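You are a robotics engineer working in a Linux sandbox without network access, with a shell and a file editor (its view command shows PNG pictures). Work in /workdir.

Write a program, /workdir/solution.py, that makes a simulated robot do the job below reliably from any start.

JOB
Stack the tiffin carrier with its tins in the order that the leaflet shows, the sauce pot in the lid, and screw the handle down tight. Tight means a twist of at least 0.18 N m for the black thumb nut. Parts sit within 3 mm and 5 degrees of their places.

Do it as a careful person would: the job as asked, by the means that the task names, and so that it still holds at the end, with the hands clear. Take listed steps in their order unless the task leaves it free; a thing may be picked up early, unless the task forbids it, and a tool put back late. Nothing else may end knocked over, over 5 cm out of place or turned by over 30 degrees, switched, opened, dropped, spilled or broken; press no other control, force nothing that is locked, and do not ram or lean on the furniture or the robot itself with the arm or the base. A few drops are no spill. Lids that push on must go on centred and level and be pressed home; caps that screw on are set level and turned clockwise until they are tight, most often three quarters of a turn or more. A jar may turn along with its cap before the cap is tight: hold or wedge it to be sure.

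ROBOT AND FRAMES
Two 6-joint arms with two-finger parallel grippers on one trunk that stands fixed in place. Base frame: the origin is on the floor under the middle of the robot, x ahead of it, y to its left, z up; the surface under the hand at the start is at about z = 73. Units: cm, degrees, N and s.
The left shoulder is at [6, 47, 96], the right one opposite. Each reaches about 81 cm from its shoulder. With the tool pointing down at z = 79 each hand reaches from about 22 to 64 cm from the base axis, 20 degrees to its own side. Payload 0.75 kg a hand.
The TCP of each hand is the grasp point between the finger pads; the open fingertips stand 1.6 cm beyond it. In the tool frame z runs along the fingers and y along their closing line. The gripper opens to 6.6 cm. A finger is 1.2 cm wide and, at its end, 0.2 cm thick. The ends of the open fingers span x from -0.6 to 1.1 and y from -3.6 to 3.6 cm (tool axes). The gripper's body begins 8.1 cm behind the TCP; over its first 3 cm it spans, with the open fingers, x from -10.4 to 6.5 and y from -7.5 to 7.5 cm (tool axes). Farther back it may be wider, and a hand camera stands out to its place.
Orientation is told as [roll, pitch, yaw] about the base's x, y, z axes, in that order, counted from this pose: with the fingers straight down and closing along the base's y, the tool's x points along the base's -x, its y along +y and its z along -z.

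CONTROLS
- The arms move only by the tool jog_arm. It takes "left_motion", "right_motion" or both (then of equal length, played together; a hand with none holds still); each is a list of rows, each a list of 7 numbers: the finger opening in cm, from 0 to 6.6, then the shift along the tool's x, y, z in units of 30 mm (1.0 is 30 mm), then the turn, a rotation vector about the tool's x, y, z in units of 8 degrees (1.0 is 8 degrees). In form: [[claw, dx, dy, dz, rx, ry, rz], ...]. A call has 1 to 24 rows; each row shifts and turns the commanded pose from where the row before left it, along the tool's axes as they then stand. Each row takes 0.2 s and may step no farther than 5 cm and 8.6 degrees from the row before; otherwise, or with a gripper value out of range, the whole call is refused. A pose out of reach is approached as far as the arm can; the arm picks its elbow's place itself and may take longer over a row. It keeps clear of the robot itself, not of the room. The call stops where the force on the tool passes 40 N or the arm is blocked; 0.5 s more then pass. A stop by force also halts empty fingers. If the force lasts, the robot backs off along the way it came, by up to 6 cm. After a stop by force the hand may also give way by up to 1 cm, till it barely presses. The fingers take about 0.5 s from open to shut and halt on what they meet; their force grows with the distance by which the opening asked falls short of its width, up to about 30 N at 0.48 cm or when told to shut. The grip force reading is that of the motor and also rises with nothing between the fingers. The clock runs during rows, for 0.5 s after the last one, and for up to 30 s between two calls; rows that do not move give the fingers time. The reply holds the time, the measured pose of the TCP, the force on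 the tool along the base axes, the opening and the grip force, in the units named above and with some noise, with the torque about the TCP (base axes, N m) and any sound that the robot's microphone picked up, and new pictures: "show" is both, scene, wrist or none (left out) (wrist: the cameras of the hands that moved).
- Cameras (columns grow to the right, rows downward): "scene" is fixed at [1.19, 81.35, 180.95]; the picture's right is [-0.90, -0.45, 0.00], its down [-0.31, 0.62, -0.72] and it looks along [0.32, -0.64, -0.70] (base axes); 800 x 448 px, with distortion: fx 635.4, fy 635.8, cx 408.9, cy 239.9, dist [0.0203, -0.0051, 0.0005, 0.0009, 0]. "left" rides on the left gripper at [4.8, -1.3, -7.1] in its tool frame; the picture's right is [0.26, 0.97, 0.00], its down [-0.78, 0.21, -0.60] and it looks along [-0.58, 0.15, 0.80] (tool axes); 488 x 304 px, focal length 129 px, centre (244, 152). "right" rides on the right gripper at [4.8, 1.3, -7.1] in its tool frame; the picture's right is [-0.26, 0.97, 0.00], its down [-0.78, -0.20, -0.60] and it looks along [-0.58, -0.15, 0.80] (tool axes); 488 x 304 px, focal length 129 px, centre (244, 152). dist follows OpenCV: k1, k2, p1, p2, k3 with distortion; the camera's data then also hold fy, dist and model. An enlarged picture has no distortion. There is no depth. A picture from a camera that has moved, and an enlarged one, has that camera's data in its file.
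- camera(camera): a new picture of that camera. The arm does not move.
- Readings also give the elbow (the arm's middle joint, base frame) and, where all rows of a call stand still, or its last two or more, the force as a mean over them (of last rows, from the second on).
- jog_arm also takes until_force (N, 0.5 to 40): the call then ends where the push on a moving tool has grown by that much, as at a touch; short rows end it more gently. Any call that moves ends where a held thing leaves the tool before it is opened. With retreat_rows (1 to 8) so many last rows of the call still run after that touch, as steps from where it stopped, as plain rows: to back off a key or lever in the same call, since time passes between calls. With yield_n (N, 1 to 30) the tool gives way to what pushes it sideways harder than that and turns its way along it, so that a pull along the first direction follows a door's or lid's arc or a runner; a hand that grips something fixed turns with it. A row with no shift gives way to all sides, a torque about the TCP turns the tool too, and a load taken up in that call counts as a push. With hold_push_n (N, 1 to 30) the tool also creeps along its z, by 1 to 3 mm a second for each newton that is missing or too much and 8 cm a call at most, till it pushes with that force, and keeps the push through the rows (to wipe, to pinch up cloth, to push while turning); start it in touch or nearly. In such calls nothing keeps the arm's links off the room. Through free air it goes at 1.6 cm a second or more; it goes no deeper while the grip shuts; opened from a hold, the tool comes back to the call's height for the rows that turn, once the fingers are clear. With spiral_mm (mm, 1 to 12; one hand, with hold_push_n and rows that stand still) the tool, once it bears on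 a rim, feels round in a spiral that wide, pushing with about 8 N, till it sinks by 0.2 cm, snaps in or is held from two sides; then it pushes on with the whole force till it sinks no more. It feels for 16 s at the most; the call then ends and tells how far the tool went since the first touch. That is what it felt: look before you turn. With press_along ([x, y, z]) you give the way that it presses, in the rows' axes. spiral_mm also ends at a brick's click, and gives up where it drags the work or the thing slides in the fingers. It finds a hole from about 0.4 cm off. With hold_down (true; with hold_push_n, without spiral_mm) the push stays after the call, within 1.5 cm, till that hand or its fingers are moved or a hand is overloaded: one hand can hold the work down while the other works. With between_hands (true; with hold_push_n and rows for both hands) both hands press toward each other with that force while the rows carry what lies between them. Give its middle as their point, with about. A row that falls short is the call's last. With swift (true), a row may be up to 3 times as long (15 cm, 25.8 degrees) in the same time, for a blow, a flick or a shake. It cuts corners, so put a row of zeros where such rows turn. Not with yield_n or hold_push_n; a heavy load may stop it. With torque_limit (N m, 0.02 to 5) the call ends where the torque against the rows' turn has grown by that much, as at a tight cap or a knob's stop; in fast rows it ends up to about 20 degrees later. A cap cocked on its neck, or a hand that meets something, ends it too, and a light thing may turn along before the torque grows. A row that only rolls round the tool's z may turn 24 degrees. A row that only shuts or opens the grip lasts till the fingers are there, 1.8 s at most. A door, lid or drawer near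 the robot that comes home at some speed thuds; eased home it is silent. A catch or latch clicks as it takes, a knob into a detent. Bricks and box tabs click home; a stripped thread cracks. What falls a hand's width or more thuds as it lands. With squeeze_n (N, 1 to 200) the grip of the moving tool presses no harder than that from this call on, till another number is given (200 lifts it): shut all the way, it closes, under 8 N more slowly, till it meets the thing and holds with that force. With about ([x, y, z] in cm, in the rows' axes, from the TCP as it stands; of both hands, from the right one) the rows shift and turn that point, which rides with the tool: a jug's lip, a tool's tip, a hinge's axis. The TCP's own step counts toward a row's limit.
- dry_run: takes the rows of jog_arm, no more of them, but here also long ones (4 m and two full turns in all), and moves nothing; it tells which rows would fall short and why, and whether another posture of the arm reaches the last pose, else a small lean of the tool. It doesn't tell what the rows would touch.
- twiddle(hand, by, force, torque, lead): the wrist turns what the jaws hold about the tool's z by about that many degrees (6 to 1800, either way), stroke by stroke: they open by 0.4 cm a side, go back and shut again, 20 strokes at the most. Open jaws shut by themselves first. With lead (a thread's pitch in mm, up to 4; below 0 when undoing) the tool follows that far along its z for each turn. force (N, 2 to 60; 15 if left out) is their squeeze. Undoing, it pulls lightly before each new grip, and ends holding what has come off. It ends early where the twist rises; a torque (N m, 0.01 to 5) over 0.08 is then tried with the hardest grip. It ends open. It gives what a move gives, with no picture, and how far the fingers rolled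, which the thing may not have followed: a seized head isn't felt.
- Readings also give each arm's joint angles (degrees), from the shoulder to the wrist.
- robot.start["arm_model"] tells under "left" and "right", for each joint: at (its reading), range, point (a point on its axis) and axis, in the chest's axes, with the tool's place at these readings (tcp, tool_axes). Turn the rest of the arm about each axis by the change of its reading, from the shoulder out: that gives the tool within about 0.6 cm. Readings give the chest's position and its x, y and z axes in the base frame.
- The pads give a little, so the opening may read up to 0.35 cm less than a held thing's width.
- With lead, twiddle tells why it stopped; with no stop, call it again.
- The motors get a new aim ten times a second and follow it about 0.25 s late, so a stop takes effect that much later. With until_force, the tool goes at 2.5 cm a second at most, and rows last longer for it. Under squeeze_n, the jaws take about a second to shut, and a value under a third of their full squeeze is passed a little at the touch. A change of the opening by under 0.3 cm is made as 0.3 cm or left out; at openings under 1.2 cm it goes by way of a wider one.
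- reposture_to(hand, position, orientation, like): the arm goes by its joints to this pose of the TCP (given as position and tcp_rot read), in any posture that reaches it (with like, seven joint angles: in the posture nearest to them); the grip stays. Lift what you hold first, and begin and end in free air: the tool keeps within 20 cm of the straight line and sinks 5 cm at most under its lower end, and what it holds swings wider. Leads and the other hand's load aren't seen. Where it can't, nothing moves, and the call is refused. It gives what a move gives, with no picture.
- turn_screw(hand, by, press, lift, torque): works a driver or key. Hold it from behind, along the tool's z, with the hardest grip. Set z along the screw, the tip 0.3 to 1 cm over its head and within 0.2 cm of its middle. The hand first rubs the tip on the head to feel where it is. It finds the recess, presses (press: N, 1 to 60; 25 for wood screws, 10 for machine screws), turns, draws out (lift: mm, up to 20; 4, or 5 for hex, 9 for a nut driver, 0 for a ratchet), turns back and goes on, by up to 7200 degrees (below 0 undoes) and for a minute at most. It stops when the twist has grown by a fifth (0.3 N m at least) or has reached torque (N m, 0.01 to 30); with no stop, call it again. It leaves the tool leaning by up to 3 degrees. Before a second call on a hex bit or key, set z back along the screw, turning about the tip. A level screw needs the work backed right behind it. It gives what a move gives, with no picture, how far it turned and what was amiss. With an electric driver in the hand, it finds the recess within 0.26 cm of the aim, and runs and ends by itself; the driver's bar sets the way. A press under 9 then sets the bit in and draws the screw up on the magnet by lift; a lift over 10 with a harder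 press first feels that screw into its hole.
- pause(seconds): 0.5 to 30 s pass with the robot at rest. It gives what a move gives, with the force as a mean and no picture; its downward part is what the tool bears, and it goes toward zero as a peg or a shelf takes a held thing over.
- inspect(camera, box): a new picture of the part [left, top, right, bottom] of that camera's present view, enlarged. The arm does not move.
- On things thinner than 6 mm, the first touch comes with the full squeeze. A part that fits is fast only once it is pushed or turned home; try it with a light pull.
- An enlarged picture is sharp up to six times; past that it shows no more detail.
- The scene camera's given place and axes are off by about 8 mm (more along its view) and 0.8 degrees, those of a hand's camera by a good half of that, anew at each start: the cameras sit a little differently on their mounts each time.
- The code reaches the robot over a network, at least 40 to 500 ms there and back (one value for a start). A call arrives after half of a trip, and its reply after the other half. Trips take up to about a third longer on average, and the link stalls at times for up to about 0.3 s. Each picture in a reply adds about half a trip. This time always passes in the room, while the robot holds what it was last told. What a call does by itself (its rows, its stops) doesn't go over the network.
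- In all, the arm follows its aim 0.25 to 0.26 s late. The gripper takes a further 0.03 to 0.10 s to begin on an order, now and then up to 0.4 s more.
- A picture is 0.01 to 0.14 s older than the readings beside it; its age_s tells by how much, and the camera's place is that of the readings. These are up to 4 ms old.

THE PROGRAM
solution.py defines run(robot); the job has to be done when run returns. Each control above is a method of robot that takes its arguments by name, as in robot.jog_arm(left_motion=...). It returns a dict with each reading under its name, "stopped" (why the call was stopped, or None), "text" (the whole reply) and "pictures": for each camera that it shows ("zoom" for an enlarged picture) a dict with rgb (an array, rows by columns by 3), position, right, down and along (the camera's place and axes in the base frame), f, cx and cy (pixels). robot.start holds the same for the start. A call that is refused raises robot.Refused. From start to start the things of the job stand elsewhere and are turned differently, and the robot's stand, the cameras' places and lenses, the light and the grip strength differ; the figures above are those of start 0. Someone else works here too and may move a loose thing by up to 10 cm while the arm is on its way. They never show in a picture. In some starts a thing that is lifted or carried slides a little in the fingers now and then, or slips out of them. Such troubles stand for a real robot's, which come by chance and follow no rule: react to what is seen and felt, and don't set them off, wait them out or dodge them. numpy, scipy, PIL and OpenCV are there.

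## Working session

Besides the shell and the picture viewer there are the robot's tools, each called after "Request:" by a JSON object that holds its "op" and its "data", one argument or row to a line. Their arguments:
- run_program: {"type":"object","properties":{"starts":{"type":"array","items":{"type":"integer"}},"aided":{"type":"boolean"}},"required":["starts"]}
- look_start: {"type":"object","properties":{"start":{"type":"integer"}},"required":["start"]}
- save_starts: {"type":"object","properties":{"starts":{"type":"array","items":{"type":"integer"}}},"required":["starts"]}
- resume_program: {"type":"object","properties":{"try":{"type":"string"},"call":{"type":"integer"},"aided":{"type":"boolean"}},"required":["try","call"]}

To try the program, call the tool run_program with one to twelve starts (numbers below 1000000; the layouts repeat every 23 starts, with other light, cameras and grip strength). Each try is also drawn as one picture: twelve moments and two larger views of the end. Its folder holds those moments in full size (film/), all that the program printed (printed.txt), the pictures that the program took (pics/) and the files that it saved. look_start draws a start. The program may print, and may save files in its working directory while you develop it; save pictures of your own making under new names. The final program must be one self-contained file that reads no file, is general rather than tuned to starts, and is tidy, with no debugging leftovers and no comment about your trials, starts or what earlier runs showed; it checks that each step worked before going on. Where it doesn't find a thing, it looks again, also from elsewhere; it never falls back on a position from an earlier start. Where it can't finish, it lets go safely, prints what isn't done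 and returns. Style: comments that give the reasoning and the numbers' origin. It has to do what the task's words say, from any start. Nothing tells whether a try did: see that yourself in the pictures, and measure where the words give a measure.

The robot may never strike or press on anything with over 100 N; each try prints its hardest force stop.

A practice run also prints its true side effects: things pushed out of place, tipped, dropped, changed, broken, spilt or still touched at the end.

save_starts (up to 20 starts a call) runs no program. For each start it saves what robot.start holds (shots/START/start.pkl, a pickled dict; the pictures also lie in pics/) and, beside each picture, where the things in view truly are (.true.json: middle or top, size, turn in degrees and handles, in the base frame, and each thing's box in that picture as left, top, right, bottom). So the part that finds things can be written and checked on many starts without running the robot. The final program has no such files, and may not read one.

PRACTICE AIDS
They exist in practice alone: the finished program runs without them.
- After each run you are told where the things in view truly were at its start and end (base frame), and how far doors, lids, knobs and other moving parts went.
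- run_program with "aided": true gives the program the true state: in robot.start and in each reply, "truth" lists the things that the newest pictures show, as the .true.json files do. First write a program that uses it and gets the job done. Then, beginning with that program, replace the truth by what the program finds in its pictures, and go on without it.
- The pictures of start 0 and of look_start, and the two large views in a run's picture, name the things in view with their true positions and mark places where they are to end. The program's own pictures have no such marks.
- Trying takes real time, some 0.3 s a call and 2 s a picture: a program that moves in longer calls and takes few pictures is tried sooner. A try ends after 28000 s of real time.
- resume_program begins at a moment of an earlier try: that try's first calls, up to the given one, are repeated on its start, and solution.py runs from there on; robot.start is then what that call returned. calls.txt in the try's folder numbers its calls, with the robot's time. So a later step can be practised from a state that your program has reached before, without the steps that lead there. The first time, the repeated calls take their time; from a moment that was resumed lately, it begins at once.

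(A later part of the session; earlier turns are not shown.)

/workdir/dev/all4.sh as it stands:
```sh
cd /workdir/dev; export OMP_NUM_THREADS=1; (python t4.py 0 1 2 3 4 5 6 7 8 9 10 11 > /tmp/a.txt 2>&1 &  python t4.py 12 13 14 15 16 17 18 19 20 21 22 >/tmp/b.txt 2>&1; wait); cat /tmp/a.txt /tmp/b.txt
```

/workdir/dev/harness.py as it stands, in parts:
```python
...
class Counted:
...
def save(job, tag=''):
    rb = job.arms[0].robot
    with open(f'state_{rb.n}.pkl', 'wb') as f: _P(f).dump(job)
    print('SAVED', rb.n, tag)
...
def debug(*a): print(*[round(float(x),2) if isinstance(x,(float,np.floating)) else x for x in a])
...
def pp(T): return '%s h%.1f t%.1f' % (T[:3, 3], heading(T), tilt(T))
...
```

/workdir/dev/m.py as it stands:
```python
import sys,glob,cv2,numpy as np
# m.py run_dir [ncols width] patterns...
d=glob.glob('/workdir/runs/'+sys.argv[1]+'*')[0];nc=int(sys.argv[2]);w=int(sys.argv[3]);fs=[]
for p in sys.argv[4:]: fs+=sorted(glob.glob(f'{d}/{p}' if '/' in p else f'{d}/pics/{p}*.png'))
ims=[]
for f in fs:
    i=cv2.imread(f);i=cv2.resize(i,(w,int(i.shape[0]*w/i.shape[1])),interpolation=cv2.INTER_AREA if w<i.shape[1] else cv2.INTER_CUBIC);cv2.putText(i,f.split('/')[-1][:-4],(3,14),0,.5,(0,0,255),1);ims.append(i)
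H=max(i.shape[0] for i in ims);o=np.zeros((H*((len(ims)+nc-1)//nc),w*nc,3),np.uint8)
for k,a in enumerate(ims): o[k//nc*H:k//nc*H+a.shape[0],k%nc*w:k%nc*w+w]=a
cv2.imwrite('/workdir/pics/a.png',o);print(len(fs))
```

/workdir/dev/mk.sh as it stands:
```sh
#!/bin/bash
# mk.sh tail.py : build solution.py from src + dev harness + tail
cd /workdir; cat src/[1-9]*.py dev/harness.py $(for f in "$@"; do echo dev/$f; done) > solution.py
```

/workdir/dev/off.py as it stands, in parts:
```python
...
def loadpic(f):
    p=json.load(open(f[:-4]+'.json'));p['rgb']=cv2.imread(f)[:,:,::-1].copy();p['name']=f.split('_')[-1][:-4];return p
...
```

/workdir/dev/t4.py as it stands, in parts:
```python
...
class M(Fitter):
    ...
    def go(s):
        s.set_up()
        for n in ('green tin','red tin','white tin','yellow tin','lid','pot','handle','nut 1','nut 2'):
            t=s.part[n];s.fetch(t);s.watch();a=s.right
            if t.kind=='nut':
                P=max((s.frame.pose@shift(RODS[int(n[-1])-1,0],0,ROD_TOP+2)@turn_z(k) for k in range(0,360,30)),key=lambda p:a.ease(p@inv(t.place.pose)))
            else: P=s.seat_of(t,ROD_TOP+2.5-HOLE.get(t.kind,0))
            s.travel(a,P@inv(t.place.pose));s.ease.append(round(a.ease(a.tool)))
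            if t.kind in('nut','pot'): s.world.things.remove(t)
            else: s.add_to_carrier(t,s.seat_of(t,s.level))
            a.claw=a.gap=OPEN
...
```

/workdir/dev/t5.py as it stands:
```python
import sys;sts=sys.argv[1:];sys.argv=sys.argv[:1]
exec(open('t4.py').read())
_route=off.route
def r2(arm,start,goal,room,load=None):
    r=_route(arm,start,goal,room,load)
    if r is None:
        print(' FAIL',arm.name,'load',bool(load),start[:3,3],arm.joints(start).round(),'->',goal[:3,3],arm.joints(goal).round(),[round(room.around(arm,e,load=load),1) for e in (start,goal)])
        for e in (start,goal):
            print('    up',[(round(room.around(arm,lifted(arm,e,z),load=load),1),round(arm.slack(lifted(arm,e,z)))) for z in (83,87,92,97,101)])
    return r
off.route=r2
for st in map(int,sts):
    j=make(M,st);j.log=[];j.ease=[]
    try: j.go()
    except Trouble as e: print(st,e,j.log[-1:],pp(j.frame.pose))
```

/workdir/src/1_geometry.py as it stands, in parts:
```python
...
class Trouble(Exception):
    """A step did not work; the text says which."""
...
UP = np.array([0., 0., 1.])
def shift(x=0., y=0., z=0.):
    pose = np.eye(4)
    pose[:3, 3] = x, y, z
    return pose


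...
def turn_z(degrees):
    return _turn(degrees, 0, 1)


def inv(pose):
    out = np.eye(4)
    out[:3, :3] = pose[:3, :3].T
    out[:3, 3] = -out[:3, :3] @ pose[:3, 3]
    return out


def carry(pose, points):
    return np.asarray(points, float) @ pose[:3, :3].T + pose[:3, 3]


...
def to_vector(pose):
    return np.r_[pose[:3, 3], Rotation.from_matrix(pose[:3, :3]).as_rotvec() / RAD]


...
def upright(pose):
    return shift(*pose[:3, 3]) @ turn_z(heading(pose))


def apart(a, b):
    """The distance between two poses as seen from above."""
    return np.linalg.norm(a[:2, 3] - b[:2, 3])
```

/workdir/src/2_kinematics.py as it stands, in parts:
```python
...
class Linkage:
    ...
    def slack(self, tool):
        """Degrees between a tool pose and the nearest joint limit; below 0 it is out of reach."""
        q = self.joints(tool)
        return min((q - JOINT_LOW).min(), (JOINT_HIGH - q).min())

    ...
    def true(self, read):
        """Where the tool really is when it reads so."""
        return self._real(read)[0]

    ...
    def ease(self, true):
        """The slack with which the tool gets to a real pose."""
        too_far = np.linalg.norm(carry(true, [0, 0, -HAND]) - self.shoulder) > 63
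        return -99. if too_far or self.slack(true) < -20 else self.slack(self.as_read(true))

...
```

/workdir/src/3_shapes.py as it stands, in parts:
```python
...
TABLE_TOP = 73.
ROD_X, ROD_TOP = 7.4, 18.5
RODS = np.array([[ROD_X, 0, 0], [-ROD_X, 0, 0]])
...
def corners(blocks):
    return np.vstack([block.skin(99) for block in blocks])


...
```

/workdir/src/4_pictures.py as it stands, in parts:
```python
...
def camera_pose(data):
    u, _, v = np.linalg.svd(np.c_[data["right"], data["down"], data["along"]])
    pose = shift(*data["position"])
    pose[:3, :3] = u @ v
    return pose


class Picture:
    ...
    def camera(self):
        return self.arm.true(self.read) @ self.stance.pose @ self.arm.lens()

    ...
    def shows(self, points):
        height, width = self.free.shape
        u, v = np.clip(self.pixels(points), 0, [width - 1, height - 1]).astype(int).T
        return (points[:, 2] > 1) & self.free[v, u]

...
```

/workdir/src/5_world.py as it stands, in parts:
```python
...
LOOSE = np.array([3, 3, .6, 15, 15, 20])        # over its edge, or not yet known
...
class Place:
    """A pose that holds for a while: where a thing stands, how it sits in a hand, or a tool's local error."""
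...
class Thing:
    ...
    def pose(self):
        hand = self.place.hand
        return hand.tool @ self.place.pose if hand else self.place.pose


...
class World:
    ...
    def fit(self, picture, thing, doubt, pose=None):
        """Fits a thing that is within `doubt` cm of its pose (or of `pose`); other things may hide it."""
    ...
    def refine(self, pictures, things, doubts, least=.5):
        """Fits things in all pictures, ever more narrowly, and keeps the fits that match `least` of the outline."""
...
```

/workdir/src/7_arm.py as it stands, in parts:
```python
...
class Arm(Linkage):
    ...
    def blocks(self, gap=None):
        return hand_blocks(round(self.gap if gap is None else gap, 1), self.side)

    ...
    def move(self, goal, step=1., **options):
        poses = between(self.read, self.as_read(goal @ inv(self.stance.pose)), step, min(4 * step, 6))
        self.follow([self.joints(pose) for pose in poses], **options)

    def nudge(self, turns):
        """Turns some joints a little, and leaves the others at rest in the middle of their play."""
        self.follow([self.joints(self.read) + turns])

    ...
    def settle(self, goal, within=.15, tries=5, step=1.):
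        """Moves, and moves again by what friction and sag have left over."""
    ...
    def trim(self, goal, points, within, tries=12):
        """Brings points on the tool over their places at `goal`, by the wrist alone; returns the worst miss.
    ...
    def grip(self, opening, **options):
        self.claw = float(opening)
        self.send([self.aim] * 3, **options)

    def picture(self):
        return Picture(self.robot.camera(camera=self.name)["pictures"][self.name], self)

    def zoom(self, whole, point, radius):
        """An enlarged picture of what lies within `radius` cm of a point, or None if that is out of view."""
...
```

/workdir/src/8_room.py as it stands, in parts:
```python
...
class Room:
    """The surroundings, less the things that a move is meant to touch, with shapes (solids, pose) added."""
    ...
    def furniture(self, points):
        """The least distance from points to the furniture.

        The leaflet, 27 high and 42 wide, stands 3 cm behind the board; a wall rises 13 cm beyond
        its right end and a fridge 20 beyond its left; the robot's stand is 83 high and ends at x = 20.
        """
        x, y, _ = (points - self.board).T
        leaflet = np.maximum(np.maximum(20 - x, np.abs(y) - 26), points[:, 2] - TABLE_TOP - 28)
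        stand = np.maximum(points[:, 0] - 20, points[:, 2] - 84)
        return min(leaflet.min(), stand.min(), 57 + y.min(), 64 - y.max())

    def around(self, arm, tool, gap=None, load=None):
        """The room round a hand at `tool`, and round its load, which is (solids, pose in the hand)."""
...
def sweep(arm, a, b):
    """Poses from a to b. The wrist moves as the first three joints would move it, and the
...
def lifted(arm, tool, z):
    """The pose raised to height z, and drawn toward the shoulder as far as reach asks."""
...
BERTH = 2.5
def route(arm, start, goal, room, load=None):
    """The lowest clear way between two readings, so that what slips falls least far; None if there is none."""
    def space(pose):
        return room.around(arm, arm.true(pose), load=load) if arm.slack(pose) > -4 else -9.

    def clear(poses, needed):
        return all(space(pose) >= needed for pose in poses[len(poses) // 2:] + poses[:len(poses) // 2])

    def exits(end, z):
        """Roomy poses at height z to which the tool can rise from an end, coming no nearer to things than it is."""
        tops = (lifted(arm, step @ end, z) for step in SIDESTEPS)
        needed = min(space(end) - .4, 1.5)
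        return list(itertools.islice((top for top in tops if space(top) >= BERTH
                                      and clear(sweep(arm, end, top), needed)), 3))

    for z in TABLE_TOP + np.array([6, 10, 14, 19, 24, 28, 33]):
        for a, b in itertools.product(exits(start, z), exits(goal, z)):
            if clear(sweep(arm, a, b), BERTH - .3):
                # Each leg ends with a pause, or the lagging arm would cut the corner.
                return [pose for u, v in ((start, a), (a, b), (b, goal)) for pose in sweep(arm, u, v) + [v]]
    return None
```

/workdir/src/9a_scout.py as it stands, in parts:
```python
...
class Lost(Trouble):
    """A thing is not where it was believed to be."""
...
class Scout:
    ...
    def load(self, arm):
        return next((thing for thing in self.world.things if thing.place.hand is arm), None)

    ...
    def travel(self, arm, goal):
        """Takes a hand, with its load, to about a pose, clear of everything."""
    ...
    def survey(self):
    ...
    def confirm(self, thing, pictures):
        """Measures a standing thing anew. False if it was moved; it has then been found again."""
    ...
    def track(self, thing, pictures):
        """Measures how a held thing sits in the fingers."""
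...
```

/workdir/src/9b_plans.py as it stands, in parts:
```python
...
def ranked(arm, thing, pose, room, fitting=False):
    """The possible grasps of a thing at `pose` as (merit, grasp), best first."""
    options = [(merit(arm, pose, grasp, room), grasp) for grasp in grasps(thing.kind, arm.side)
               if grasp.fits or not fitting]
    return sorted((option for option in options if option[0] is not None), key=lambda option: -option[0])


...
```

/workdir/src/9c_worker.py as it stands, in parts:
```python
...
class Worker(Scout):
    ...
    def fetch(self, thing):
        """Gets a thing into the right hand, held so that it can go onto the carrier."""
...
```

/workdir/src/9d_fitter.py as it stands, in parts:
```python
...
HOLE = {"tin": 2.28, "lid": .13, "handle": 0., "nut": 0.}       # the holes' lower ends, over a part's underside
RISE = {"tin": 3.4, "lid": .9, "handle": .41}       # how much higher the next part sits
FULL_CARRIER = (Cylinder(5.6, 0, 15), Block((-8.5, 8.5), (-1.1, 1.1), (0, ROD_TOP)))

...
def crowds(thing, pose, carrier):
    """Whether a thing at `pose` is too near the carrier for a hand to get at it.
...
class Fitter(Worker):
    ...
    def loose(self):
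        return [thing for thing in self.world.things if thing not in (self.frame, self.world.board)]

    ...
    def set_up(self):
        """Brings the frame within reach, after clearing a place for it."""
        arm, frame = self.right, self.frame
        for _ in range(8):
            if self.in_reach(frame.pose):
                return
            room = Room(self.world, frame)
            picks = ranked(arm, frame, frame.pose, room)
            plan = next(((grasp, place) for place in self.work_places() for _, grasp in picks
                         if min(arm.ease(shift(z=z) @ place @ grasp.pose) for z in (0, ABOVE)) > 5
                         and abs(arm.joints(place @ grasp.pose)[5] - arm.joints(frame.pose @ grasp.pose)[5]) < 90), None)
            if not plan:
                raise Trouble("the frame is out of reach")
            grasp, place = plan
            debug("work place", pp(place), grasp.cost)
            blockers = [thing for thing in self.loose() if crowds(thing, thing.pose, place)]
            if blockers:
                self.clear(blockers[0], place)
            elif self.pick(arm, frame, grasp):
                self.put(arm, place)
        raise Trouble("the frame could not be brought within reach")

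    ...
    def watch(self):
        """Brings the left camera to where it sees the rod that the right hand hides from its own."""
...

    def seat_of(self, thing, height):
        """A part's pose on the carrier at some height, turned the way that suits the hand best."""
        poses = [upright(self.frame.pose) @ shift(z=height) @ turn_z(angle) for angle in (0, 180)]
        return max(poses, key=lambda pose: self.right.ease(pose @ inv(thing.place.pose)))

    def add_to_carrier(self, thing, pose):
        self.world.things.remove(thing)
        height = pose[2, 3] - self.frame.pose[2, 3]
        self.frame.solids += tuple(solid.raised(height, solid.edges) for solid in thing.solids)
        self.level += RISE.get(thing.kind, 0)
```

```bash
cd /workdir/dev && python - <<'E'
s=open('t4.py').read()
s=s.replace("s.fetch(t);s.watch();a=s.right","s.fetch(t);a=s.right").replace("s.ease.append(","s.watch();s.ease.append(")
open('t4.py','w').write(s)
s=open('t5.py').read()
s=s.replace("    return r\n","""        for z in (92,101):
            ps=sweep(arm,lifted(arm,start,z),lifted(arm,goal,z));print('    mid',[(round(room.around(arm,p,load=load)),round(room.furniture(carry(p,corners(arm.blocks())))),round(arm.slack(p))) for p in ps[::3]])
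    return r\n""")
open('t5.py','w').write(s)
E
export OMP_NUM_THREADS=1; python t5.py 1 2 3 6 7 > /tmp/a.txt & python t5.py 11 12 14 18 20; wait; cat /tmp/a.txt
```

```text
 FAIL right load True [ 52.  -49.1  81.9] [-3. 32. 91. -0. 57. 21.] -> [ 42.  -14.8  99.9] [ 42.  25.  66.   0.  89. 100.] [5.0, 2.5]
    up [(5.0, 35), (5.0, 39), (5.0, 43), (5.0, 39), (5.0, 32)]
    up [(2.5, 31), (2.5, 31), (2.5, 31), (2.5, 31), (3.6, 29)]
    mid [(4, 4, 42), (1, 1, 42), (1, 2, 41), (2, 3, 38), (1, 5, 36), (2, 7, 33)]
    mid [(5, 8, 32), (3, 3, 31), (2, 4, 31), (4, 7, 30), (4, 8, 29)]
11 the right hand finds no clear way ['pot>l(30,-1)'] [ 42.  -14.8  73.8] h-58.2 t0.0
12 the nut 2 could not be taken ['pot>l(36,-0)'] [ 49.  -18.8  73.8] h-66.8 t0.0
 FAIL left load False [45.76  3.57 98.56] [-34.  32.  72. -52.  59.  98.] -> [58.4  37.2  81.05] [-11.  46.  67.  -0.  67.   4.] [5.0, 4.1]
    up [(5.0, 34), (5.0, 34), (5.0, 34), (5.0, 34), (5.0, 36)]
    up [(5.0, 22), (5.0, 25), (5.0, 27), (5.0, 24), (5.0, 14)]
    mid [(5, 9, 34), (5, 5, 33), (3, 3, 32), (0, 0, 31), (3, 3, 30), (2, 2, 29), (5, 6, 28), (5, 9, 27)]
    mid [(5, 9, 35), (5, 5, 34), (3, 3, 33), (0, 0, 31), (4, 4, 27), (5, 5, 23), (5, 7, 19), (5, 9, 15)]
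14 the left hand finds no clear way ['yel>r(34,-28)'] [ 44.  -13.8  73.8] h-58.8 t0.0
 FAIL right load True [ 55.8 -46.2  81.9] [  1.  38.  80.   0.  62. -61.] -> [ 44.  -13.8  99.9] [ 41.  31.  57.   0.  92. 100.] [5.0, 2.5]
    up [(5.0, 29), (5.0, 32), (5.0, 35), (5.0, 34), (5.0, 27)]
    up [(2.5, 28), (2.5, 28), (2.5, 28), (2.5, 28), (3.6, 26)]
    mid [(5, 5, 35), (2, 2, 35), (2, 2, 35), (4, 4, 34), (2, 5, 32), (2, 9, 29)]
    mid [(5, 8, 27), (2, 6, 26), (2, 7, 26), (4, 8, 26), (4, 8, 26), (4, 9, 26)]
1 the right hand finds no clear way ['pot>l(31,6)'] [ 44.  -13.8  73.8] h-58.8 t0.0
 FAIL right load True [ 55.8 -43.7  81.9] [ 4. 38. 79. -0. 62. 13.] -> [ 43.  -11.8  99.9] [ 44.  32.  54.   0.  93. -80.] [4.8, 2.5]
    up [(4.8, 29), (4.8, 32), (4.8, 35), (4.8, 34), (5.0, 27)]
    up [(2.5, 27), (2.5, 27), (2.5, 27), (2.5, 27), (3.6, 24)]
    mid [(5, 6, 35), (1, 1, 35), (2, 2, 34), (4, 4, 34), (3, 7, 32), (3, 10, 29), (3, 14, 27)]
    mid [(5, 7, 26), (1, 6, 26), (4, 7, 26), (5, 8, 25), (4, 8, 25), (4, 10, 25), (4, 14, 24)]
2 the right hand finds no clear way ['pot>l(31,2)'] [ 43.  -11.8  73.8] h-56.4 t0.0
 FAIL left load False [43.52  2.55 98.64] [-37.  29.  77. -53.  56.  97.] -> [50.4  32.7  81.05] [ -18.   34.   90.    0.   56. -131.] [5.0, 4.1]
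    up [(5.0, 37), (5.0, 37), (5.0, 37), (5.0, 37), (5.0, 38)]
    up [(5.0, 34), (5.0, 37), (5.0, 37), (5.0, 37), (5.0, 31)]
    mid [(5, 6, 37), (3, 3, 27), (0, 0, 22), (-2, -2, 23), (2, 2, 30), (1, 1, 39), (3, 3, 39), (4, 4, 40), (5, 6, 40), (5, 6, 40), (5, 8, 41), (5, 7, 41)]
    mid [(5, 6, 39), (4, 4, 31), (0, 0, 28), (-1, -1, 31), (1, 1, 39), (1, 1, 41), (5, 5, 42), (5, 6, 39), (5, 5, 33), (5, 7, 29), (5, 7, 29), (5, 7, 30)]
6 the left hand finds no clear way ['yel>r(28,2)'] [ 42.  -14.8  73.8] h-58.2 t0.0
```

```bash
cd /workdir && grep -h -A14 leaflet runs/022_start5/printed.txt | head -3; python - <<'E'
import json,glob
n=0
for f in glob.glob('/workdir/shots/*/pics/*.true.json')+glob.glob('/workdir/runs/013*/pics/*.true.json'):
    T=json.load(open(f))['things']
    l=[t for t in T if 'leaflet' in t['name']];b=[t for t in T if 'board' in t['name']]
    if l and n<4: n+=1;print(f,{k:v for k,v in l[0].items() if k!='box'},b and b[0]['centre'])
E
cd dev; cat > t6.py <<'E'
from off import *
def ray(f,u,v,k=520/488):
    p=loadpic(f);C=camera_pose(p);d=C[:3,:3]@[(u/k-p['cx'])/p['f'],(v/k-p['cy'])/p['f'],1];return C[:3,3],d
def tri(*rs):
    A=sum(np.eye(3)-np.outer(d,d)/(d@d) for o,d in rs);b=sum((np.eye(3)-np.outer(d,d)/(d@d))@o for o,d in rs);return np.linalg.solve(A,b)
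R='/workdir/runs/013_start13/pics/'
print('top left corner',tri(ray(R+'013_left.png',741-520,545-323),ray(R+'016_left.png',1297-1040,475-323),ray(R+'019_left.png',190,922-646)))
print('bottom left corner',tri(ray(R+'013_left.png',748-520,435-323),ray(R+'016_left.png',1311-1040,348-323),ray(R+'019_left.png',204,817-646)))
E
python t6.py
```

```text
/workdir/shots/5/pics/000_scene.true.json {'name': 'tiffin leaflet', 'centre': [74.8, -8.6, 86.3], 'size': [42.0, 19.3, 26.5], 'yaw': -91.0, 'tilt': 0, 'foot_top_z': [73.0, 99.5]} [44.5, -6.3, 73.4]
/workdir/shots/5/pics/000_right.true.json {'name': 'tiffin leaflet', 'centre': [74.8, -8.6, 86.3], 'size': [42.0, 19.3, 26.5], 'yaw': -91.0, 'tilt': 0, 'foot_top_z': [73.0, 99.5]} [44.5, -6.3, 73.4]
/workdir/shots/5/pics/000_left.true.json {'name': 'tiffin leaflet', 'centre': [74.8, -8.6, 86.3], 'size': [42.0, 19.3, 26.5], 'yaw': -91.0, 'tilt': 0, 'foot_top_z': [73.0, 99.5]} [44.5, -6.3, 73.4]
/workdir/shots/9/pics/000_scene.true.json {'name': 'tiffin leaflet', 'centre': [76.8, -3.9, 86.3], 'size': [42.0, 19.3, 26.5], 'yaw': -82.0, 'tilt': 0, 'foot_top_z': [73.0, 99.5]} [44.5, -6.3, 73.4]
top left corner [80.02  6.93 98.29]
bottom left corner [65.35  5.78 71.32]
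```

```bash
cd /workdir && python - <<'E'
def sub(p,a,b,n=1):
    s=open(p).read();assert a in s,(p,a);open(p,'w').write(s.replace(a,b))
sub('src/8_room.py','''        The leaflet, 27 high and 42 wide, stands 3 cm behind the board; a wall rises 13 cm beyond
        its right end and a fridge 20 beyond its left; the robot's stand is 83 high and ends at x = 20.
''','''        The leaflet, 27 high and 42 wide, stands 2 cm or more behind the board and leans back by
        30 degrees. A wall rises 13 cm beyond the board's right end and a fridge 20 beyond its left.
        The robot's stand is 83 high and ends at x = 20.
''')
sub('src/8_room.py','''        x, y, _ = (points - self.board).T
        leaflet = np.maximum(np.maximum(20 - x, np.abs(y) - 26), points[:, 2] - TABLE_TOP - 28)
''','''        x, y, z = (points - self.board).T
        leaflet = np.maximum(np.maximum((19 - x) * .87 + z * .5, np.abs(y) - 27), z - 28)
''')
sub('src/8_room.py','''        for a, b in itertools.product(exits(start, z), exits(goal, z)):
            if clear(sweep(arm, a, b), BERTH - .3):
                # Each leg ends with a pause, or the lagging arm would cut the corner.
                return [pose for u, v in ((start, a), (a, b), (b, goal)) for pose in sweep(arm, u, v) + [v]]
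''','''        for detour, a, b in itertools.product((0, .25), exits(start, z), exits(goal, z)):
            across = sweep(arm, a, b)
            if detour:
                middle = across[len(across) // 2]
                middle = shift(*(arm.shoulder - middle[:3, 3])[:2] * detour) @ middle
                across = sweep(arm, a, middle) + sweep(arm, middle, b)
            if clear(across, BERTH - .3):
                # Each leg ends with a pause, or the lagging arm would cut the corner.
                return sweep(arm, start, a) + [a] + across + [b] + sweep(arm, b, goal)
''')
sub('src/9d_fitter.py','''            blockers = [thing for thing in self.loose() if crowds(thing, thing.pose, place)]
''','''            then = Room(self.world, *self.world.things, added=[(FULL_CARRIER, place)])
            blockers = [thing for thing in self.loose() if crowds(thing, thing.pose, place) or (
                apart(thing.pose, place) < 20 and not any(ranked(a, thing, thing.pose, then) for a in self.arms))]
''')
E
bash dev/all4.sh
```

```text
0 ok fra>r(46,-15) red>l(50,5) red>r(36,-27) whi>r(56,-35) lid>l(36,3) pot>l(36,3) 26 25s
1 ok nut>r(30,-5) fra>r(44,-14) red>l(40,2) yel>l(34,8) lid>l(32,8) pot>l(31,6) 28 16s
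2 ok fra>r(43,-12) red>l(32,-0) yel>l(32,6) lid>l(32,4) pot>l(31,2) 27 17s
3 ok nut>r(50,-31) fra>r(46,-15) red>l(42,2) yel>l(42,4) lid>l(42,4) pot>l(41,4) 26 17s
4 ok fra>r(44,-14) red>l(32,-6) yel>r(38,-30) lid>l(32,2) pot>l(31,-2) 28 16s
5 ok fra>r(44,-13) red>l(32,-2) yel>l(34,6) lid>l(32,2) pot>l(31,-0) 27 14s
6 ok fra>r(42,-15) red>l(42,2) yel>r(28,2) lid>l(30,4) pot>l(28,-0) 31 15s
7 ok fra>r(42,-15) gre>r(32,-29) red>r(32,-29) yel>r(50,-35) lid>l(30,3) pot>l(30,-1) 31 17s
8 ok fra>r(46,-15) red>l(34,-2) yel>l(34,-2) lid>l(32,-2) nut>r(30,-23) 26 16s
9 ok fra>r(44,-14) red>l(50,-0) lid>l(32,2) pot>l(31,-0) 28 15s
10 ok gre>r(48,-36) fra>r(46,-15) red>l(42,2) yel>l(42,4) lid>l(42,4) pot>l(41,4) nut>r(56,-47) 26 13s
11 ok fra>r(42,-15) red>l(46,1) yel>r(38,-33) lid>l(30,3) pot>l(30,-1) nut>r(39,-38) 31 16s
12 ok nut>r(43,-45) fra>r(49,-19) red>l(36,-0) yel>l(36,2) lid>l(36,2) pot>l(36,-0) 26 17s
13 ok fra>r(47,-17) red>l(32,-12) lid>l(32,-0) pot>l(31,-2) 27 13s
14 ok fra>r(44,-14) red>l(32,-6) yel>r(34,-28) lid>l(32,2) pot>l(31,-0) 28 16s
15 ok whi>r(54,-38) fra>r(46,-15) red>l(32,12) lid>l(34,2) pot>l(31,-2) 26 17s
16 ok fra>r(44,-14) red>l(32,-10) yel>r(56,-30) lid>l(32,2) pot>l(31,-0) 28 17s
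17 the nut 1 could not be taken fra>r(42,-15) red>l(46,1) yel>r(42,-35) lid>l(32,-1) 34 13s
18 ok fra>r(43,-14) red>l(32,-4) whi>r(38,-30) yel>r(38,-30) lid>l(32,2) pot>l(31,2) 29 17s
19 ok fra>r(46,-15) red>l(34,-5) yel>r(38,-31) lid>l(32,1) pot>l(31,-1) 26 15s
20 ok fra>r(42,-11) red>l(50,2) red>r(42,-30) yel>l(36,6) lid>l(36,6) pot>l(36,6) 27 20s
21 ok fra>r(46,-15) red>l(34,-2) yel>l(34,2) lid>l(32,-0) pot>l(31,-2) 26 15s
22 ok fra>r(44,-14) red>l(32,-6) yel>r(40,-32) lid>l(32,2) pot>l(31,-0) 28 15s
```

```bash
cd /workdir && python - <<'E'
s=open('src/9d_fitter.py').read()
s=s[:s.index('    def seat_of')]+'''    def seat_of(self, thing, height):
        """A held part's pose on the carrier at some height, turned the way that suits the hand best."""
        poses = [upright(self.frame.pose @ shift(z=height)) @ turn_z(angle) for angle in (0, 180)]
        return max(poses, key=lambda pose: self.right.ease(pose @ inv(thing.place.pose)))

    def observe(self, thing, spots, touched):
        """Measures the carrier and a held part with both cameras, enlarged round `spots` of the carrier.

        Both get new places, so that whatever the arms' model gets wrong here moves them alike.
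        """
        world, frame = self.world, self.frame
        pictures = [arm.picture() for arm in self.arms]
        frame.place = Place(frame.pose, SHOVED) if touched else Place(upright(frame.pose), UNTOUCHED)
        fits = world.refine(pictures, [frame], (1., .4), .4)
        debug("frame", np.array([fit.match for fit in fits]), pp(frame.pose))
        if not fits:
            raise Lost(frame)
        self.track(thing, pictures)
        zooms = [whole.arm.zoom(whole, point, 2.5) for whole in pictures for point in carry(frame.pose, spots)
                 if whole.shows(carry(inv(whole.camera()), [point]))[0]]
        fits = world.refine(zooms, [frame, thing], (.2, .1), .3)
        debug("zooms", np.array([fit.match for fit in fits]), pp(frame.pose), "holes", self.holes(thing).ravel() * 10)

    def holes(self, thing):
        """Where a part's holes are, counted from the tips of the rods that they belong on."""
        holes = carry(inv(self.frame.pose) @ thing.pose, RODS + HOLE[thing.kind] * UP)
        return holes[np.argsort(-holes[:, 0])] - RODS - ROD_TOP * UP

    def thread(self, thing):
        """Gets a part's holes onto both rods. A hole is 0.7 mm wider all round than a rod."""
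        arm, tips = self.right, RODS + (ROD_TOP + 1) * UP

        def over(height):
            return self.seat_of(thing, ROD_TOP + height - HOLE[thing.kind]) @ inv(thing.place.pose)

        self.travel(arm, over(3.5))
        self.watch()
        self.confirm(self.frame, [self.left.picture()])
        for attempt in range(5):
            arm.settle(over(1.5), .3, 3)
            self.observe(thing, tips[:0], False)
            arm.settle(over(.7), .2)
            self.observe(thing, tips, False)
            worst = arm.trim(over(.7), carry(thing.place.pose, RODS + HOLE[thing.kind] * UP), .035)
            debug("trimmed", worst, self.holes(thing).ravel() * 10, arm.robot.n)
            # The shoulder alone lowers the hand by a centimetre; the other joints stick where they are.
            arm.nudge([0, 1.3, 0, 0, 0, 0])
            debug("plunged", self.holes(thing).ravel() * 10)
            arm.move(shift(z=-1.) @ arm.tool, .3)
            debug("down", self.holes(thing).ravel() * 10)
            self.observe(thing, tips, True)
            holes = self.holes(thing)
            if holes[:, 2].max() < -.45 and np.abs(holes[:, :2]).max() < .25:
                return
            arm.move(shift(z=1 - holes[:, 2].min()) @ arm.tool, .5)
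            self.observe(thing, tips[:0], False)
        raise Trouble(f"the {thing.name} would not go onto the rods")

    def lower(self, thing):
        """Slides a threaded part down the rods, and lets go where it sits."""
        arm, base = self.right, upright(self.frame.pose)
        seat = base @ turn_z(180 * ((inv(base) @ thing.pose)[0, 0] < 0)) @ shift(z=self.level)
        while (height := thing.pose[2, 3] - seat[2, 3]) > 1.1:
            arm.move(shift(z=max(height - 2, .7)) @ seat @ inv(thing.place.pose), .4)
            debug("lower", self.holes(thing).ravel() * 10, arm.force)
        self.observe(thing, RODS[:0], True)
        arm.settle(shift(z=-.1) @ seat @ inv(thing.place.pose), .15, 2, .3)
        debug("seated", to_vector(inv(seat) @ thing.pose), arm.force)
        self.observe(thing, RODS + (self.level + HOLE[thing.kind]) * UP, True)
        debug("seated", to_vector(inv(self.frame.pose @ shift(z=self.level)) @ thing.pose))
        thing.place = Place(thing.pose, LOOSE)
        arm.grip(self.grasp[arm].opening)
        arm.move(shift(z=3) @ arm.tool, .5)
        self.frame.place = Place(upright(self.frame.pose), UNTOUCHED)
        pictures = [a.picture() for a in self.arms]
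        fits = self.world.refine(pictures, [self.frame, thing], (.6, .3), .4)
        debug("released", np.array([fit.match for fit in fits]), to_vector(inv(self.frame.pose @ shift(z=self.level)) @ thing.pose))
        self.add_to_carrier(thing, self.frame.pose @ shift(z=self.level))

'''+s[s.index('    def add_to_carrier'):]
s=s.replace('''FULL_CARRIER =''','''UNTOUCHED = np.array([.5, .5, .05, .3, .3, 3])      # the carrier's doubts while it stands free
SHOVED = np.array([.5, .5, .1, 2, 2, 3])        # and while a part bears on its rods
FULL_CARRIER =''')
open('src/9d_fitter.py','w').write(s)
E
cat > dev/r1.py <<'E'
def run(robot):
    job=Fitter(Counted(robot));t0=time.time()
    job.survey();save(job,'surveyed')
    job.set_up();save(job,'set up')
    for n in ('green tin',):
        t=job.part[n];job.fetch(t);save(job,'fetched '+n);job.thread(t);save(job,'threaded '+n);job.lower(t);save(job,'lowered '+n)
    print('real',time.time()-t0)
E
dev/mk.sh r1.py
```

```text
(no output)
```

Request:
{"op": "run_program", "data": {
  "starts": [5],
  "aided": true
}}

```text
start 5: the program ran to its end; ended at 181 s after 142 calls; force stops 0; side effects: none; picture: runs/023_start5/film.png
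truly, at the start (base frame, cm): green enamel tin middle [38.0, -26.8, 75.6], turned -90.0 degrees; red enamel tin middle [53.5, 14.2, 75.6], turned -90.0 degrees; white enamel tin middle [53.5, -26.8, 75.6], turned -90.0 degrees; yellow enamel tin middle [32.9, 17.9, 75.6], turned 98.0 degrees; carrier lid middle [51.8, 36.0, 74.6], turned -157.0 degrees; orange sauce pot middle [37.8, 34.1, 75.1], turned -163.0 degrees; carrier handle middle [51.4, -48.8, 76.4], turned -21.0 degrees; black thumb nut middle [37.8, -45.9, 74.8], turned 65.0 degrees; black thumb nut middle [32.9, -45.1, 74.8], turned -177.0 degrees; carrier frame middle [47.5, -6.3, 83.0], turned -90.0 degrees; blue prep board middle [44.5, -6.3, 73.4], turned -90.0 degrees; tiffin leaflet middle [74.8, -8.6, 86.3], turned -91.0 degrees
truly, at the end (base frame, cm): green enamel tin middle [43.8, -12.7, 76.4], turned -57.0 degrees; red enamel tin middle [53.5, 14.2, 75.6], turned -90.0 degrees; white enamel tin middle [53.5, -26.8, 75.6], turned -90.0 degrees; yellow enamel tin middle [32.9, 17.9, 75.6], turned 98.0 degrees; carrier lid middle [51.8, 36.0, 74.6], turned -157.0 degrees; orange sauce pot middle [37.8, 34.1, 75.1], turned -163.0 degrees; carrier handle middle [51.4, -48.8, 76.4], turned -21.0 degrees; black thumb nut middle [37.8, -45.9, 74.8], turned 65.0 degrees; black thumb nut middle [32.9, -45.1, 74.8], turned -177.0 degrees; carrier frame middle [43.8, -12.7, 83.0], turned -56.0 degrees; blue prep board middle [44.5, -6.3, 73.4], turned -90.0 degrees; tiffin leaflet middle [74.8, -8.6, 86.3], turned -91.0 degrees
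.52 -1.78 -0.75  0.64 -1.54]
down [ -0.55   0.01 -13.38  -0.55   0.34 -13.16]
frame [0.86 0.85] [ 44.1  -12.83  73.81] h121.8 t0.2
track green tin 0.94 [-0.27  0.12  0.08  0.52 -0.94  2.6 ]
zooms [0.84 0.56 0.88 0.88 0.62 0.63] [ 44.08 -12.83  73.79] h121.7 t0.4 holes [ -0.02  -0.12 -12.63   0.03   3.69 -13.78]
frame [0.82 0.92] [ 44.   -12.82  73.8 ] h122.9 t0.1
track green tin 0.95 [ 0.36  0.03 -0.06 -1.21  0.83 -2.95]
zooms [] [ 44.   -12.82  73.8 ] h122.9 t0.1 holes [-1.96  2.87  7.46 -1.96  2.02  8.26]
frame [0.79 0.86] [ 43.99 -12.81  73.8 ] h122.9 t0.2
track green tin 0.89 [-0.18 -0.07  0.01 -0.15 -0.64  2.08]
zooms [] [ 43.99 -12.81  73.8 ] h122.9 t0.2 holes [-0.83 -3.92 16.62 -0.72  1.56 15.09]
frame [0.8  0.96] [ 44.  -12.8  73.8] h122.9 t0.1
track green tin 0.9 [ 0.13 -0.08  0.06  0.88 -0.07 -1.71]
zooms [0.85 0.93 0.79 0.87 0.8 ] [ 43.99 -12.81  73.79] h122.9 t0.1 holes [ 1.   -0.23  8.15  1.02 -2.47  8.55]
trimmed 0.03 [-0.23 -0.15  7.45 -0.23  0.19  8.15] 116
plunged [-0.28  0.27 -2.94 -0.27  0.59 -1.88]
down [ -0.09  -0.34 -12.55  -0.09  -0.07 -11.52]
frame [0.82 0.89] [ 43.97 -12.82  73.79] h123.0 t0.3
track green tin 0.91 [-0.05  0.01 -0.03  0.06  0.17  0.08]
zooms [0.83 0.67 0.86 0.82 0.81 0.93] [ 43.95 -12.83  73.77] h123.0 t0.4 holes [  0.55  -0.   -12.57   0.56   0.65 -11.06]
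SAVED 123 threaded green tin
lower [  0.02   0.62 -32.67   0.02   0.9  -32.09] [0.3 1.1 0.6]
lower [  0.14   0.75 -52.48   0.14   1.2  -51.93] [ 1.  -0.3  0.4]
lower [  0.58   0.78 -71.84   0.58  -0.15 -72.1 ] [ 0.6  1.2 -0.2]
lower [ -0.     0.68 -90.16   0.     0.43 -90.5 ] [1.6 1.4 0.6]
lower [  -0.07    0.55 -110.49   -0.07    0.77 -110.31] [0.9 0.9 0.5]
lower [   0.08    0.4  -131.59    0.08    0.55 -131.44] [0.7 1.4 0.8]
lower [   0.04    0.13 -147.2     0.04    0.23 -147.09] [1.6 1.2 0. ]
frame [0.75 0.78] [ 44.01 -12.8   73.76] h123.6 t0.6
track green tin 0.91 [-0.01  0.07 -0.05  0.22  0.24 -0.21]
zooms [] [ 43.99 -12.79  73.75] h123.6 t0.6 holes [   0.46    0.53 -147.08    0.47    1.61 -145.55]
seated [-0.   -0.01  0.01 -0.17  0.12 -0.1 ] [-2.2 -2.1  7. ]
frame [0.81 0.91] [ 43.92 -12.83  73.79] h123.3 t0.3
track green tin 0.91 [ 0.01 -0.02 -0.01  0.1  -0.19  0.06]
zooms [0.77 0.92 0.82 0.93 0.87 0.92] [ 43.92 -12.81  73.82] h123.0 t0.4 holes [  -0.44   -0.34 -154.47   -0.44   -0.03 -153.82]
seated [-0.05 -0.03  0.01 -0.4   0.25 -0.12]
released [0.78 0.85 0.81 0.94] [ 0.03 -0.11  0.01 -0.2  -0.55 -0.34]
SAVED 142 lowered green tin
real 216.97164273262024
```

```bash
cd /workdir && head -48 runs/023_start5/printed.txt | cut -c1-190; grep -c . runs/023_start5/calls.txt
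```

```text
found green tin 1.49 [ 37.98 -26.96  73.81] h89.5 t0.0 [0.97 0.88 0.84 0.78 0.9  0.75]
found red tin 1.46 [53.74 13.89 73.78] h89.6 t0.2 [0.87 1.   0.81 0.92 0.97 0.93 0.9  0.89]
found white tin 1.51 [ 53.5  -27.07  73.8 ] h89.7 t0.1 [0.88 0.93 0.9  0.79 0.88 0.92 0.9  0.98 0.89]
found yellow tin 1.5 [33.1  17.75 73.81] h97.6 t0.0 [0.82 0.87 0.92 0.85 0.93 0.8 ]
found lid 1.59 [52.1  35.78 73.76] h22.4 t0.0 [0.86 0.9  0.88 0.84 0.96 0.89 0.8  0.74 0.83]
found frame 1.32 [47.63 -6.45 73.82] h89.7 t0.1 [0.94 0.91 0.92 0.77 0.84 1.   1.   0.9  0.97 0.72 0.95]
found pot 1.54 [38.11 33.95 73.82] h1.1 t0.0 [0.96 0.84 0.93 0.85 1.  ]
found handle 1.29 [ 51.36 -49.05  73.9 ] h159.1 t0.3 [0.85 1.   0.83 0.91 0.97]
found nut 1 1.66 [ 32.83 -45.25  73.81] h-0.0 t0.0 [0.94 0.86 1.  ]
found nut 2 1.61 [ 37.75 -46.11  73.8 ] h-0.0 t0.0 [0.94 0.86 1.  ]
SAVED 36 surveyed
work place [ 44.11 -12.97  73.8 ] h121.8 t0.0 0.0
confirm frame 0.92 moved 0.05 [47.66 -6.48 73.81] h89.7 t0.1
confirm frame 0.94 moved 0.02 [47.66 -6.48 73.81] h89.7 t0.1
at frame [-0.05 -0.03 -0.06 -0.04  0.19 -0.01] [0.4 0.4 3. ]
shut 0.54 0.6 [-0.02 -0.04  0.1   0.06  0.09 -0.01]
track frame 0.97 [-0.05  0.07 -0.06  2.48 -0.36  0.35]
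track frame 0.97 [ 0.04 -0.09  0.06  0.06 -0.11 -0.02]
put frame [-0.   -0.   -0.05 -0.28  0.09  0.18] [ 8.8  5.8 -1.7]
confirm frame 0.89 moved 0.07 [ 44.12 -12.83  73.8 ] h121.8 t0.0
SAVED 58 set up
confirm green tin 0.77 moved 0.17 [ 38.06 -26.91  73.8 ] h89.6 t0.0
confirm green tin 0.85 moved 0.07 [ 38.06 -26.91  73.81] h89.6 t0.0
at green tin [-0.03 -0.07 -0.05 -0.21  0.14 -0.22] [1.3 1.4 2. ]
shut 0.29 0.26 [ 0.   -0.04 -0.01 -0.11  0.04 -0.02]
track green tin 0.93 [ 0.01  0.11 -0.12 -0.5  -0.55 -0.18]
SAVED 68 fetched green tin
confirm frame 0.81 moved 0.18 [ 44.1  -12.82  73.81] h121.8 t0.0
frame [0.8  0.94] [ 44.09 -12.81  73.83] h121.6 t0.1
track green tin 0.92 [ 0.   -0.13  0.16 -0.19  0.42  0.43]
zooms [] [ 44.09 -12.82  73.83] h121.7 t0.1 holes [-0.34 -0.58 10.16 -0.34 -0.16 11.11]
frame [0.8  0.94] [ 44.08 -12.85  73.81] h121.8 t0.1
track green tin 0.9 [ 0.07 -0.03 -0.01 -0.1  -0.53 -0.28]
zooms [0.85 0.92 0.87 0.81 0.9 ] [ 44.09 -12.85  73.82] h121.7 t0.1 holes [ 1.21 -0.79  8.51  1.22 -0.15  7.07]
trimmed 0.05 [-0.46  0.11  8.74 -0.46  0.25  8.35] 93
plunged [-0.75  0.52 -1.78 -0.75  0.64 -1.54]
down [ -0.55   0.01 -13.38  -0.55   0.34 -13.16]
frame [0.86 0.85] [ 44.1  -12.83  73.81] h121.8 t0.2
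track green tin 0.94 [-0.27  0.12  0.08  0.52 -0.94  2.6 ]
zooms [0.84 0.56 0.88 0.88 0.62 0.63] [ 44.08 -12.83  73.79] h121.7 t0.4 holes [ -0.02  -0.12 -12.63   0.03   3.69 -13.78]
frame [0.82 0.92] [ 44.   -12.82  73.8 ] h122.9 t0.1
track green tin 0.95 [ 0.36  0.03 -0.06 -1.21  0.83 -2.95]
zooms [] [ 44.   -12.82  73.8 ] h122.9 t0.1 holes [-1.96  2.87  7.46 -1.96  2.02  8.26]
frame [0.79 0.86] [ 43.99 -12.81  73.8 ] h122.9 t0.2
track green tin 0.89 [-0.18 -0.07  0.01 -0.15 -0.64  2.08]
zooms [] [ 43.99 -12.81  73.8 ] h122.9 t0.2 holes [-0.83 -3.92 16.62 -0.72  1.56 15.09]
frame [0.8  0.96] [ 44.  -12.8  73.8] h122.9 t0.1
track green tin 0.9 [ 0.13 -0.08  0.06  0.88 -0.07 -1.71]
142
```

View /workdir/runs/023_start5/film.png

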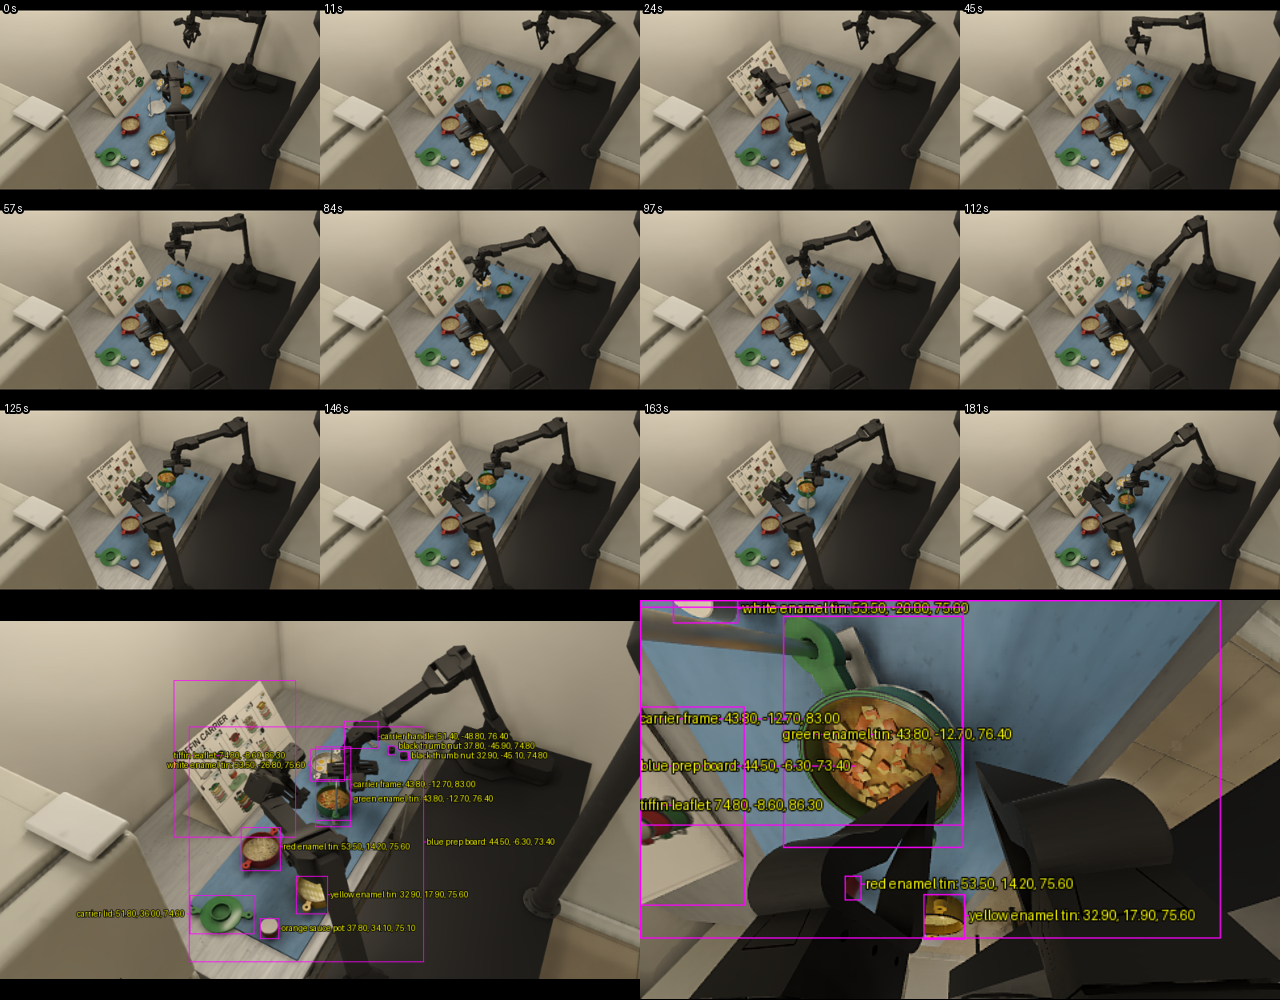

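```bash
cd /workdir && sed -n 76,123p runs/023_start5/calls.txt | awk '{printf "%s:%s ",$1,substr($4,1,4)}'; python dev/m.py 023 4 400 084 085 086 087 088 096 097 098 099 100 110 111 112 113 114 12[0-3]
```

```text
76:came 77:jog_ 78:came 79:came 80:insp 81:insp 82:insp 83:jog_ 84:jog_ 85:jog_ 86:jog_ 87:jog_ 88:jog_ 89:jog_ 90:jog_ 91:jog_ 92:jog_ 93:jog_ 94:jog_ 95:jog_ 96:came 97:came 98:insp 99:insp 100:insp 101:jog_ 102:came 103:came 104:jog_ 105:came 106:came 107:jog_ 108:came 109:came 110:insp 111:insp 112:insp 113:jog_ 114:jog_ 115:jog_ 116:jog_ 117:jog_ 118:jog_ 119:came 120:came 121:insp 122:insp 123:insp 6
```

View /workdir/pics/a.png

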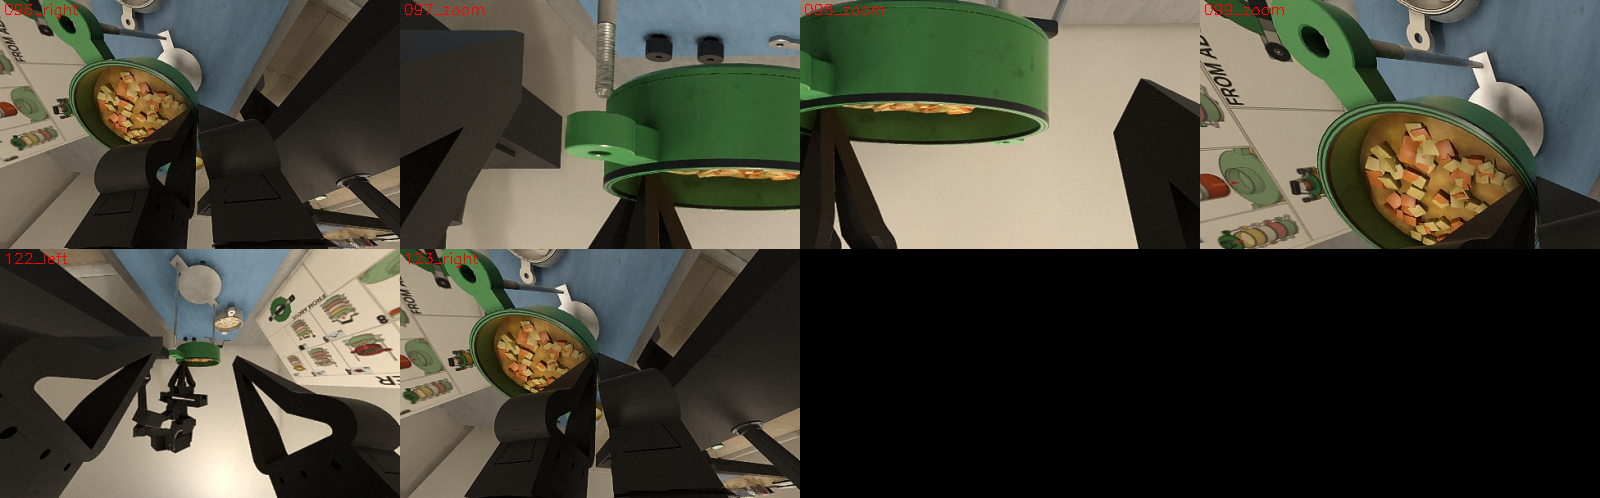

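```bash
cd /workdir && ls runs/023_start5/pics | grep png | tr '\n' ' ' | sed 's/.png//g' | cut -c250-; python dev/m.py 023 3 520 11[5-7]_zoom 14[0-9]_zoom 13[0-9]_zoom
```

```text
t 092_left 093_right 095_left 096_right 097_zoom 098_zoom 099_zoom 115_left 116_right 117_zoom 118_zoom 119_zoom 122_left 123_right 125_left 126_right 128_left 129_right 130_zoom 131_zoom 132_zoom 140_left 141_right 142_zoom 143_zoom 144_zoom 153_left 154_right 157_left 158_right 159_zoom 160_zoom 161_zoom 164_left 165_right 
7
```

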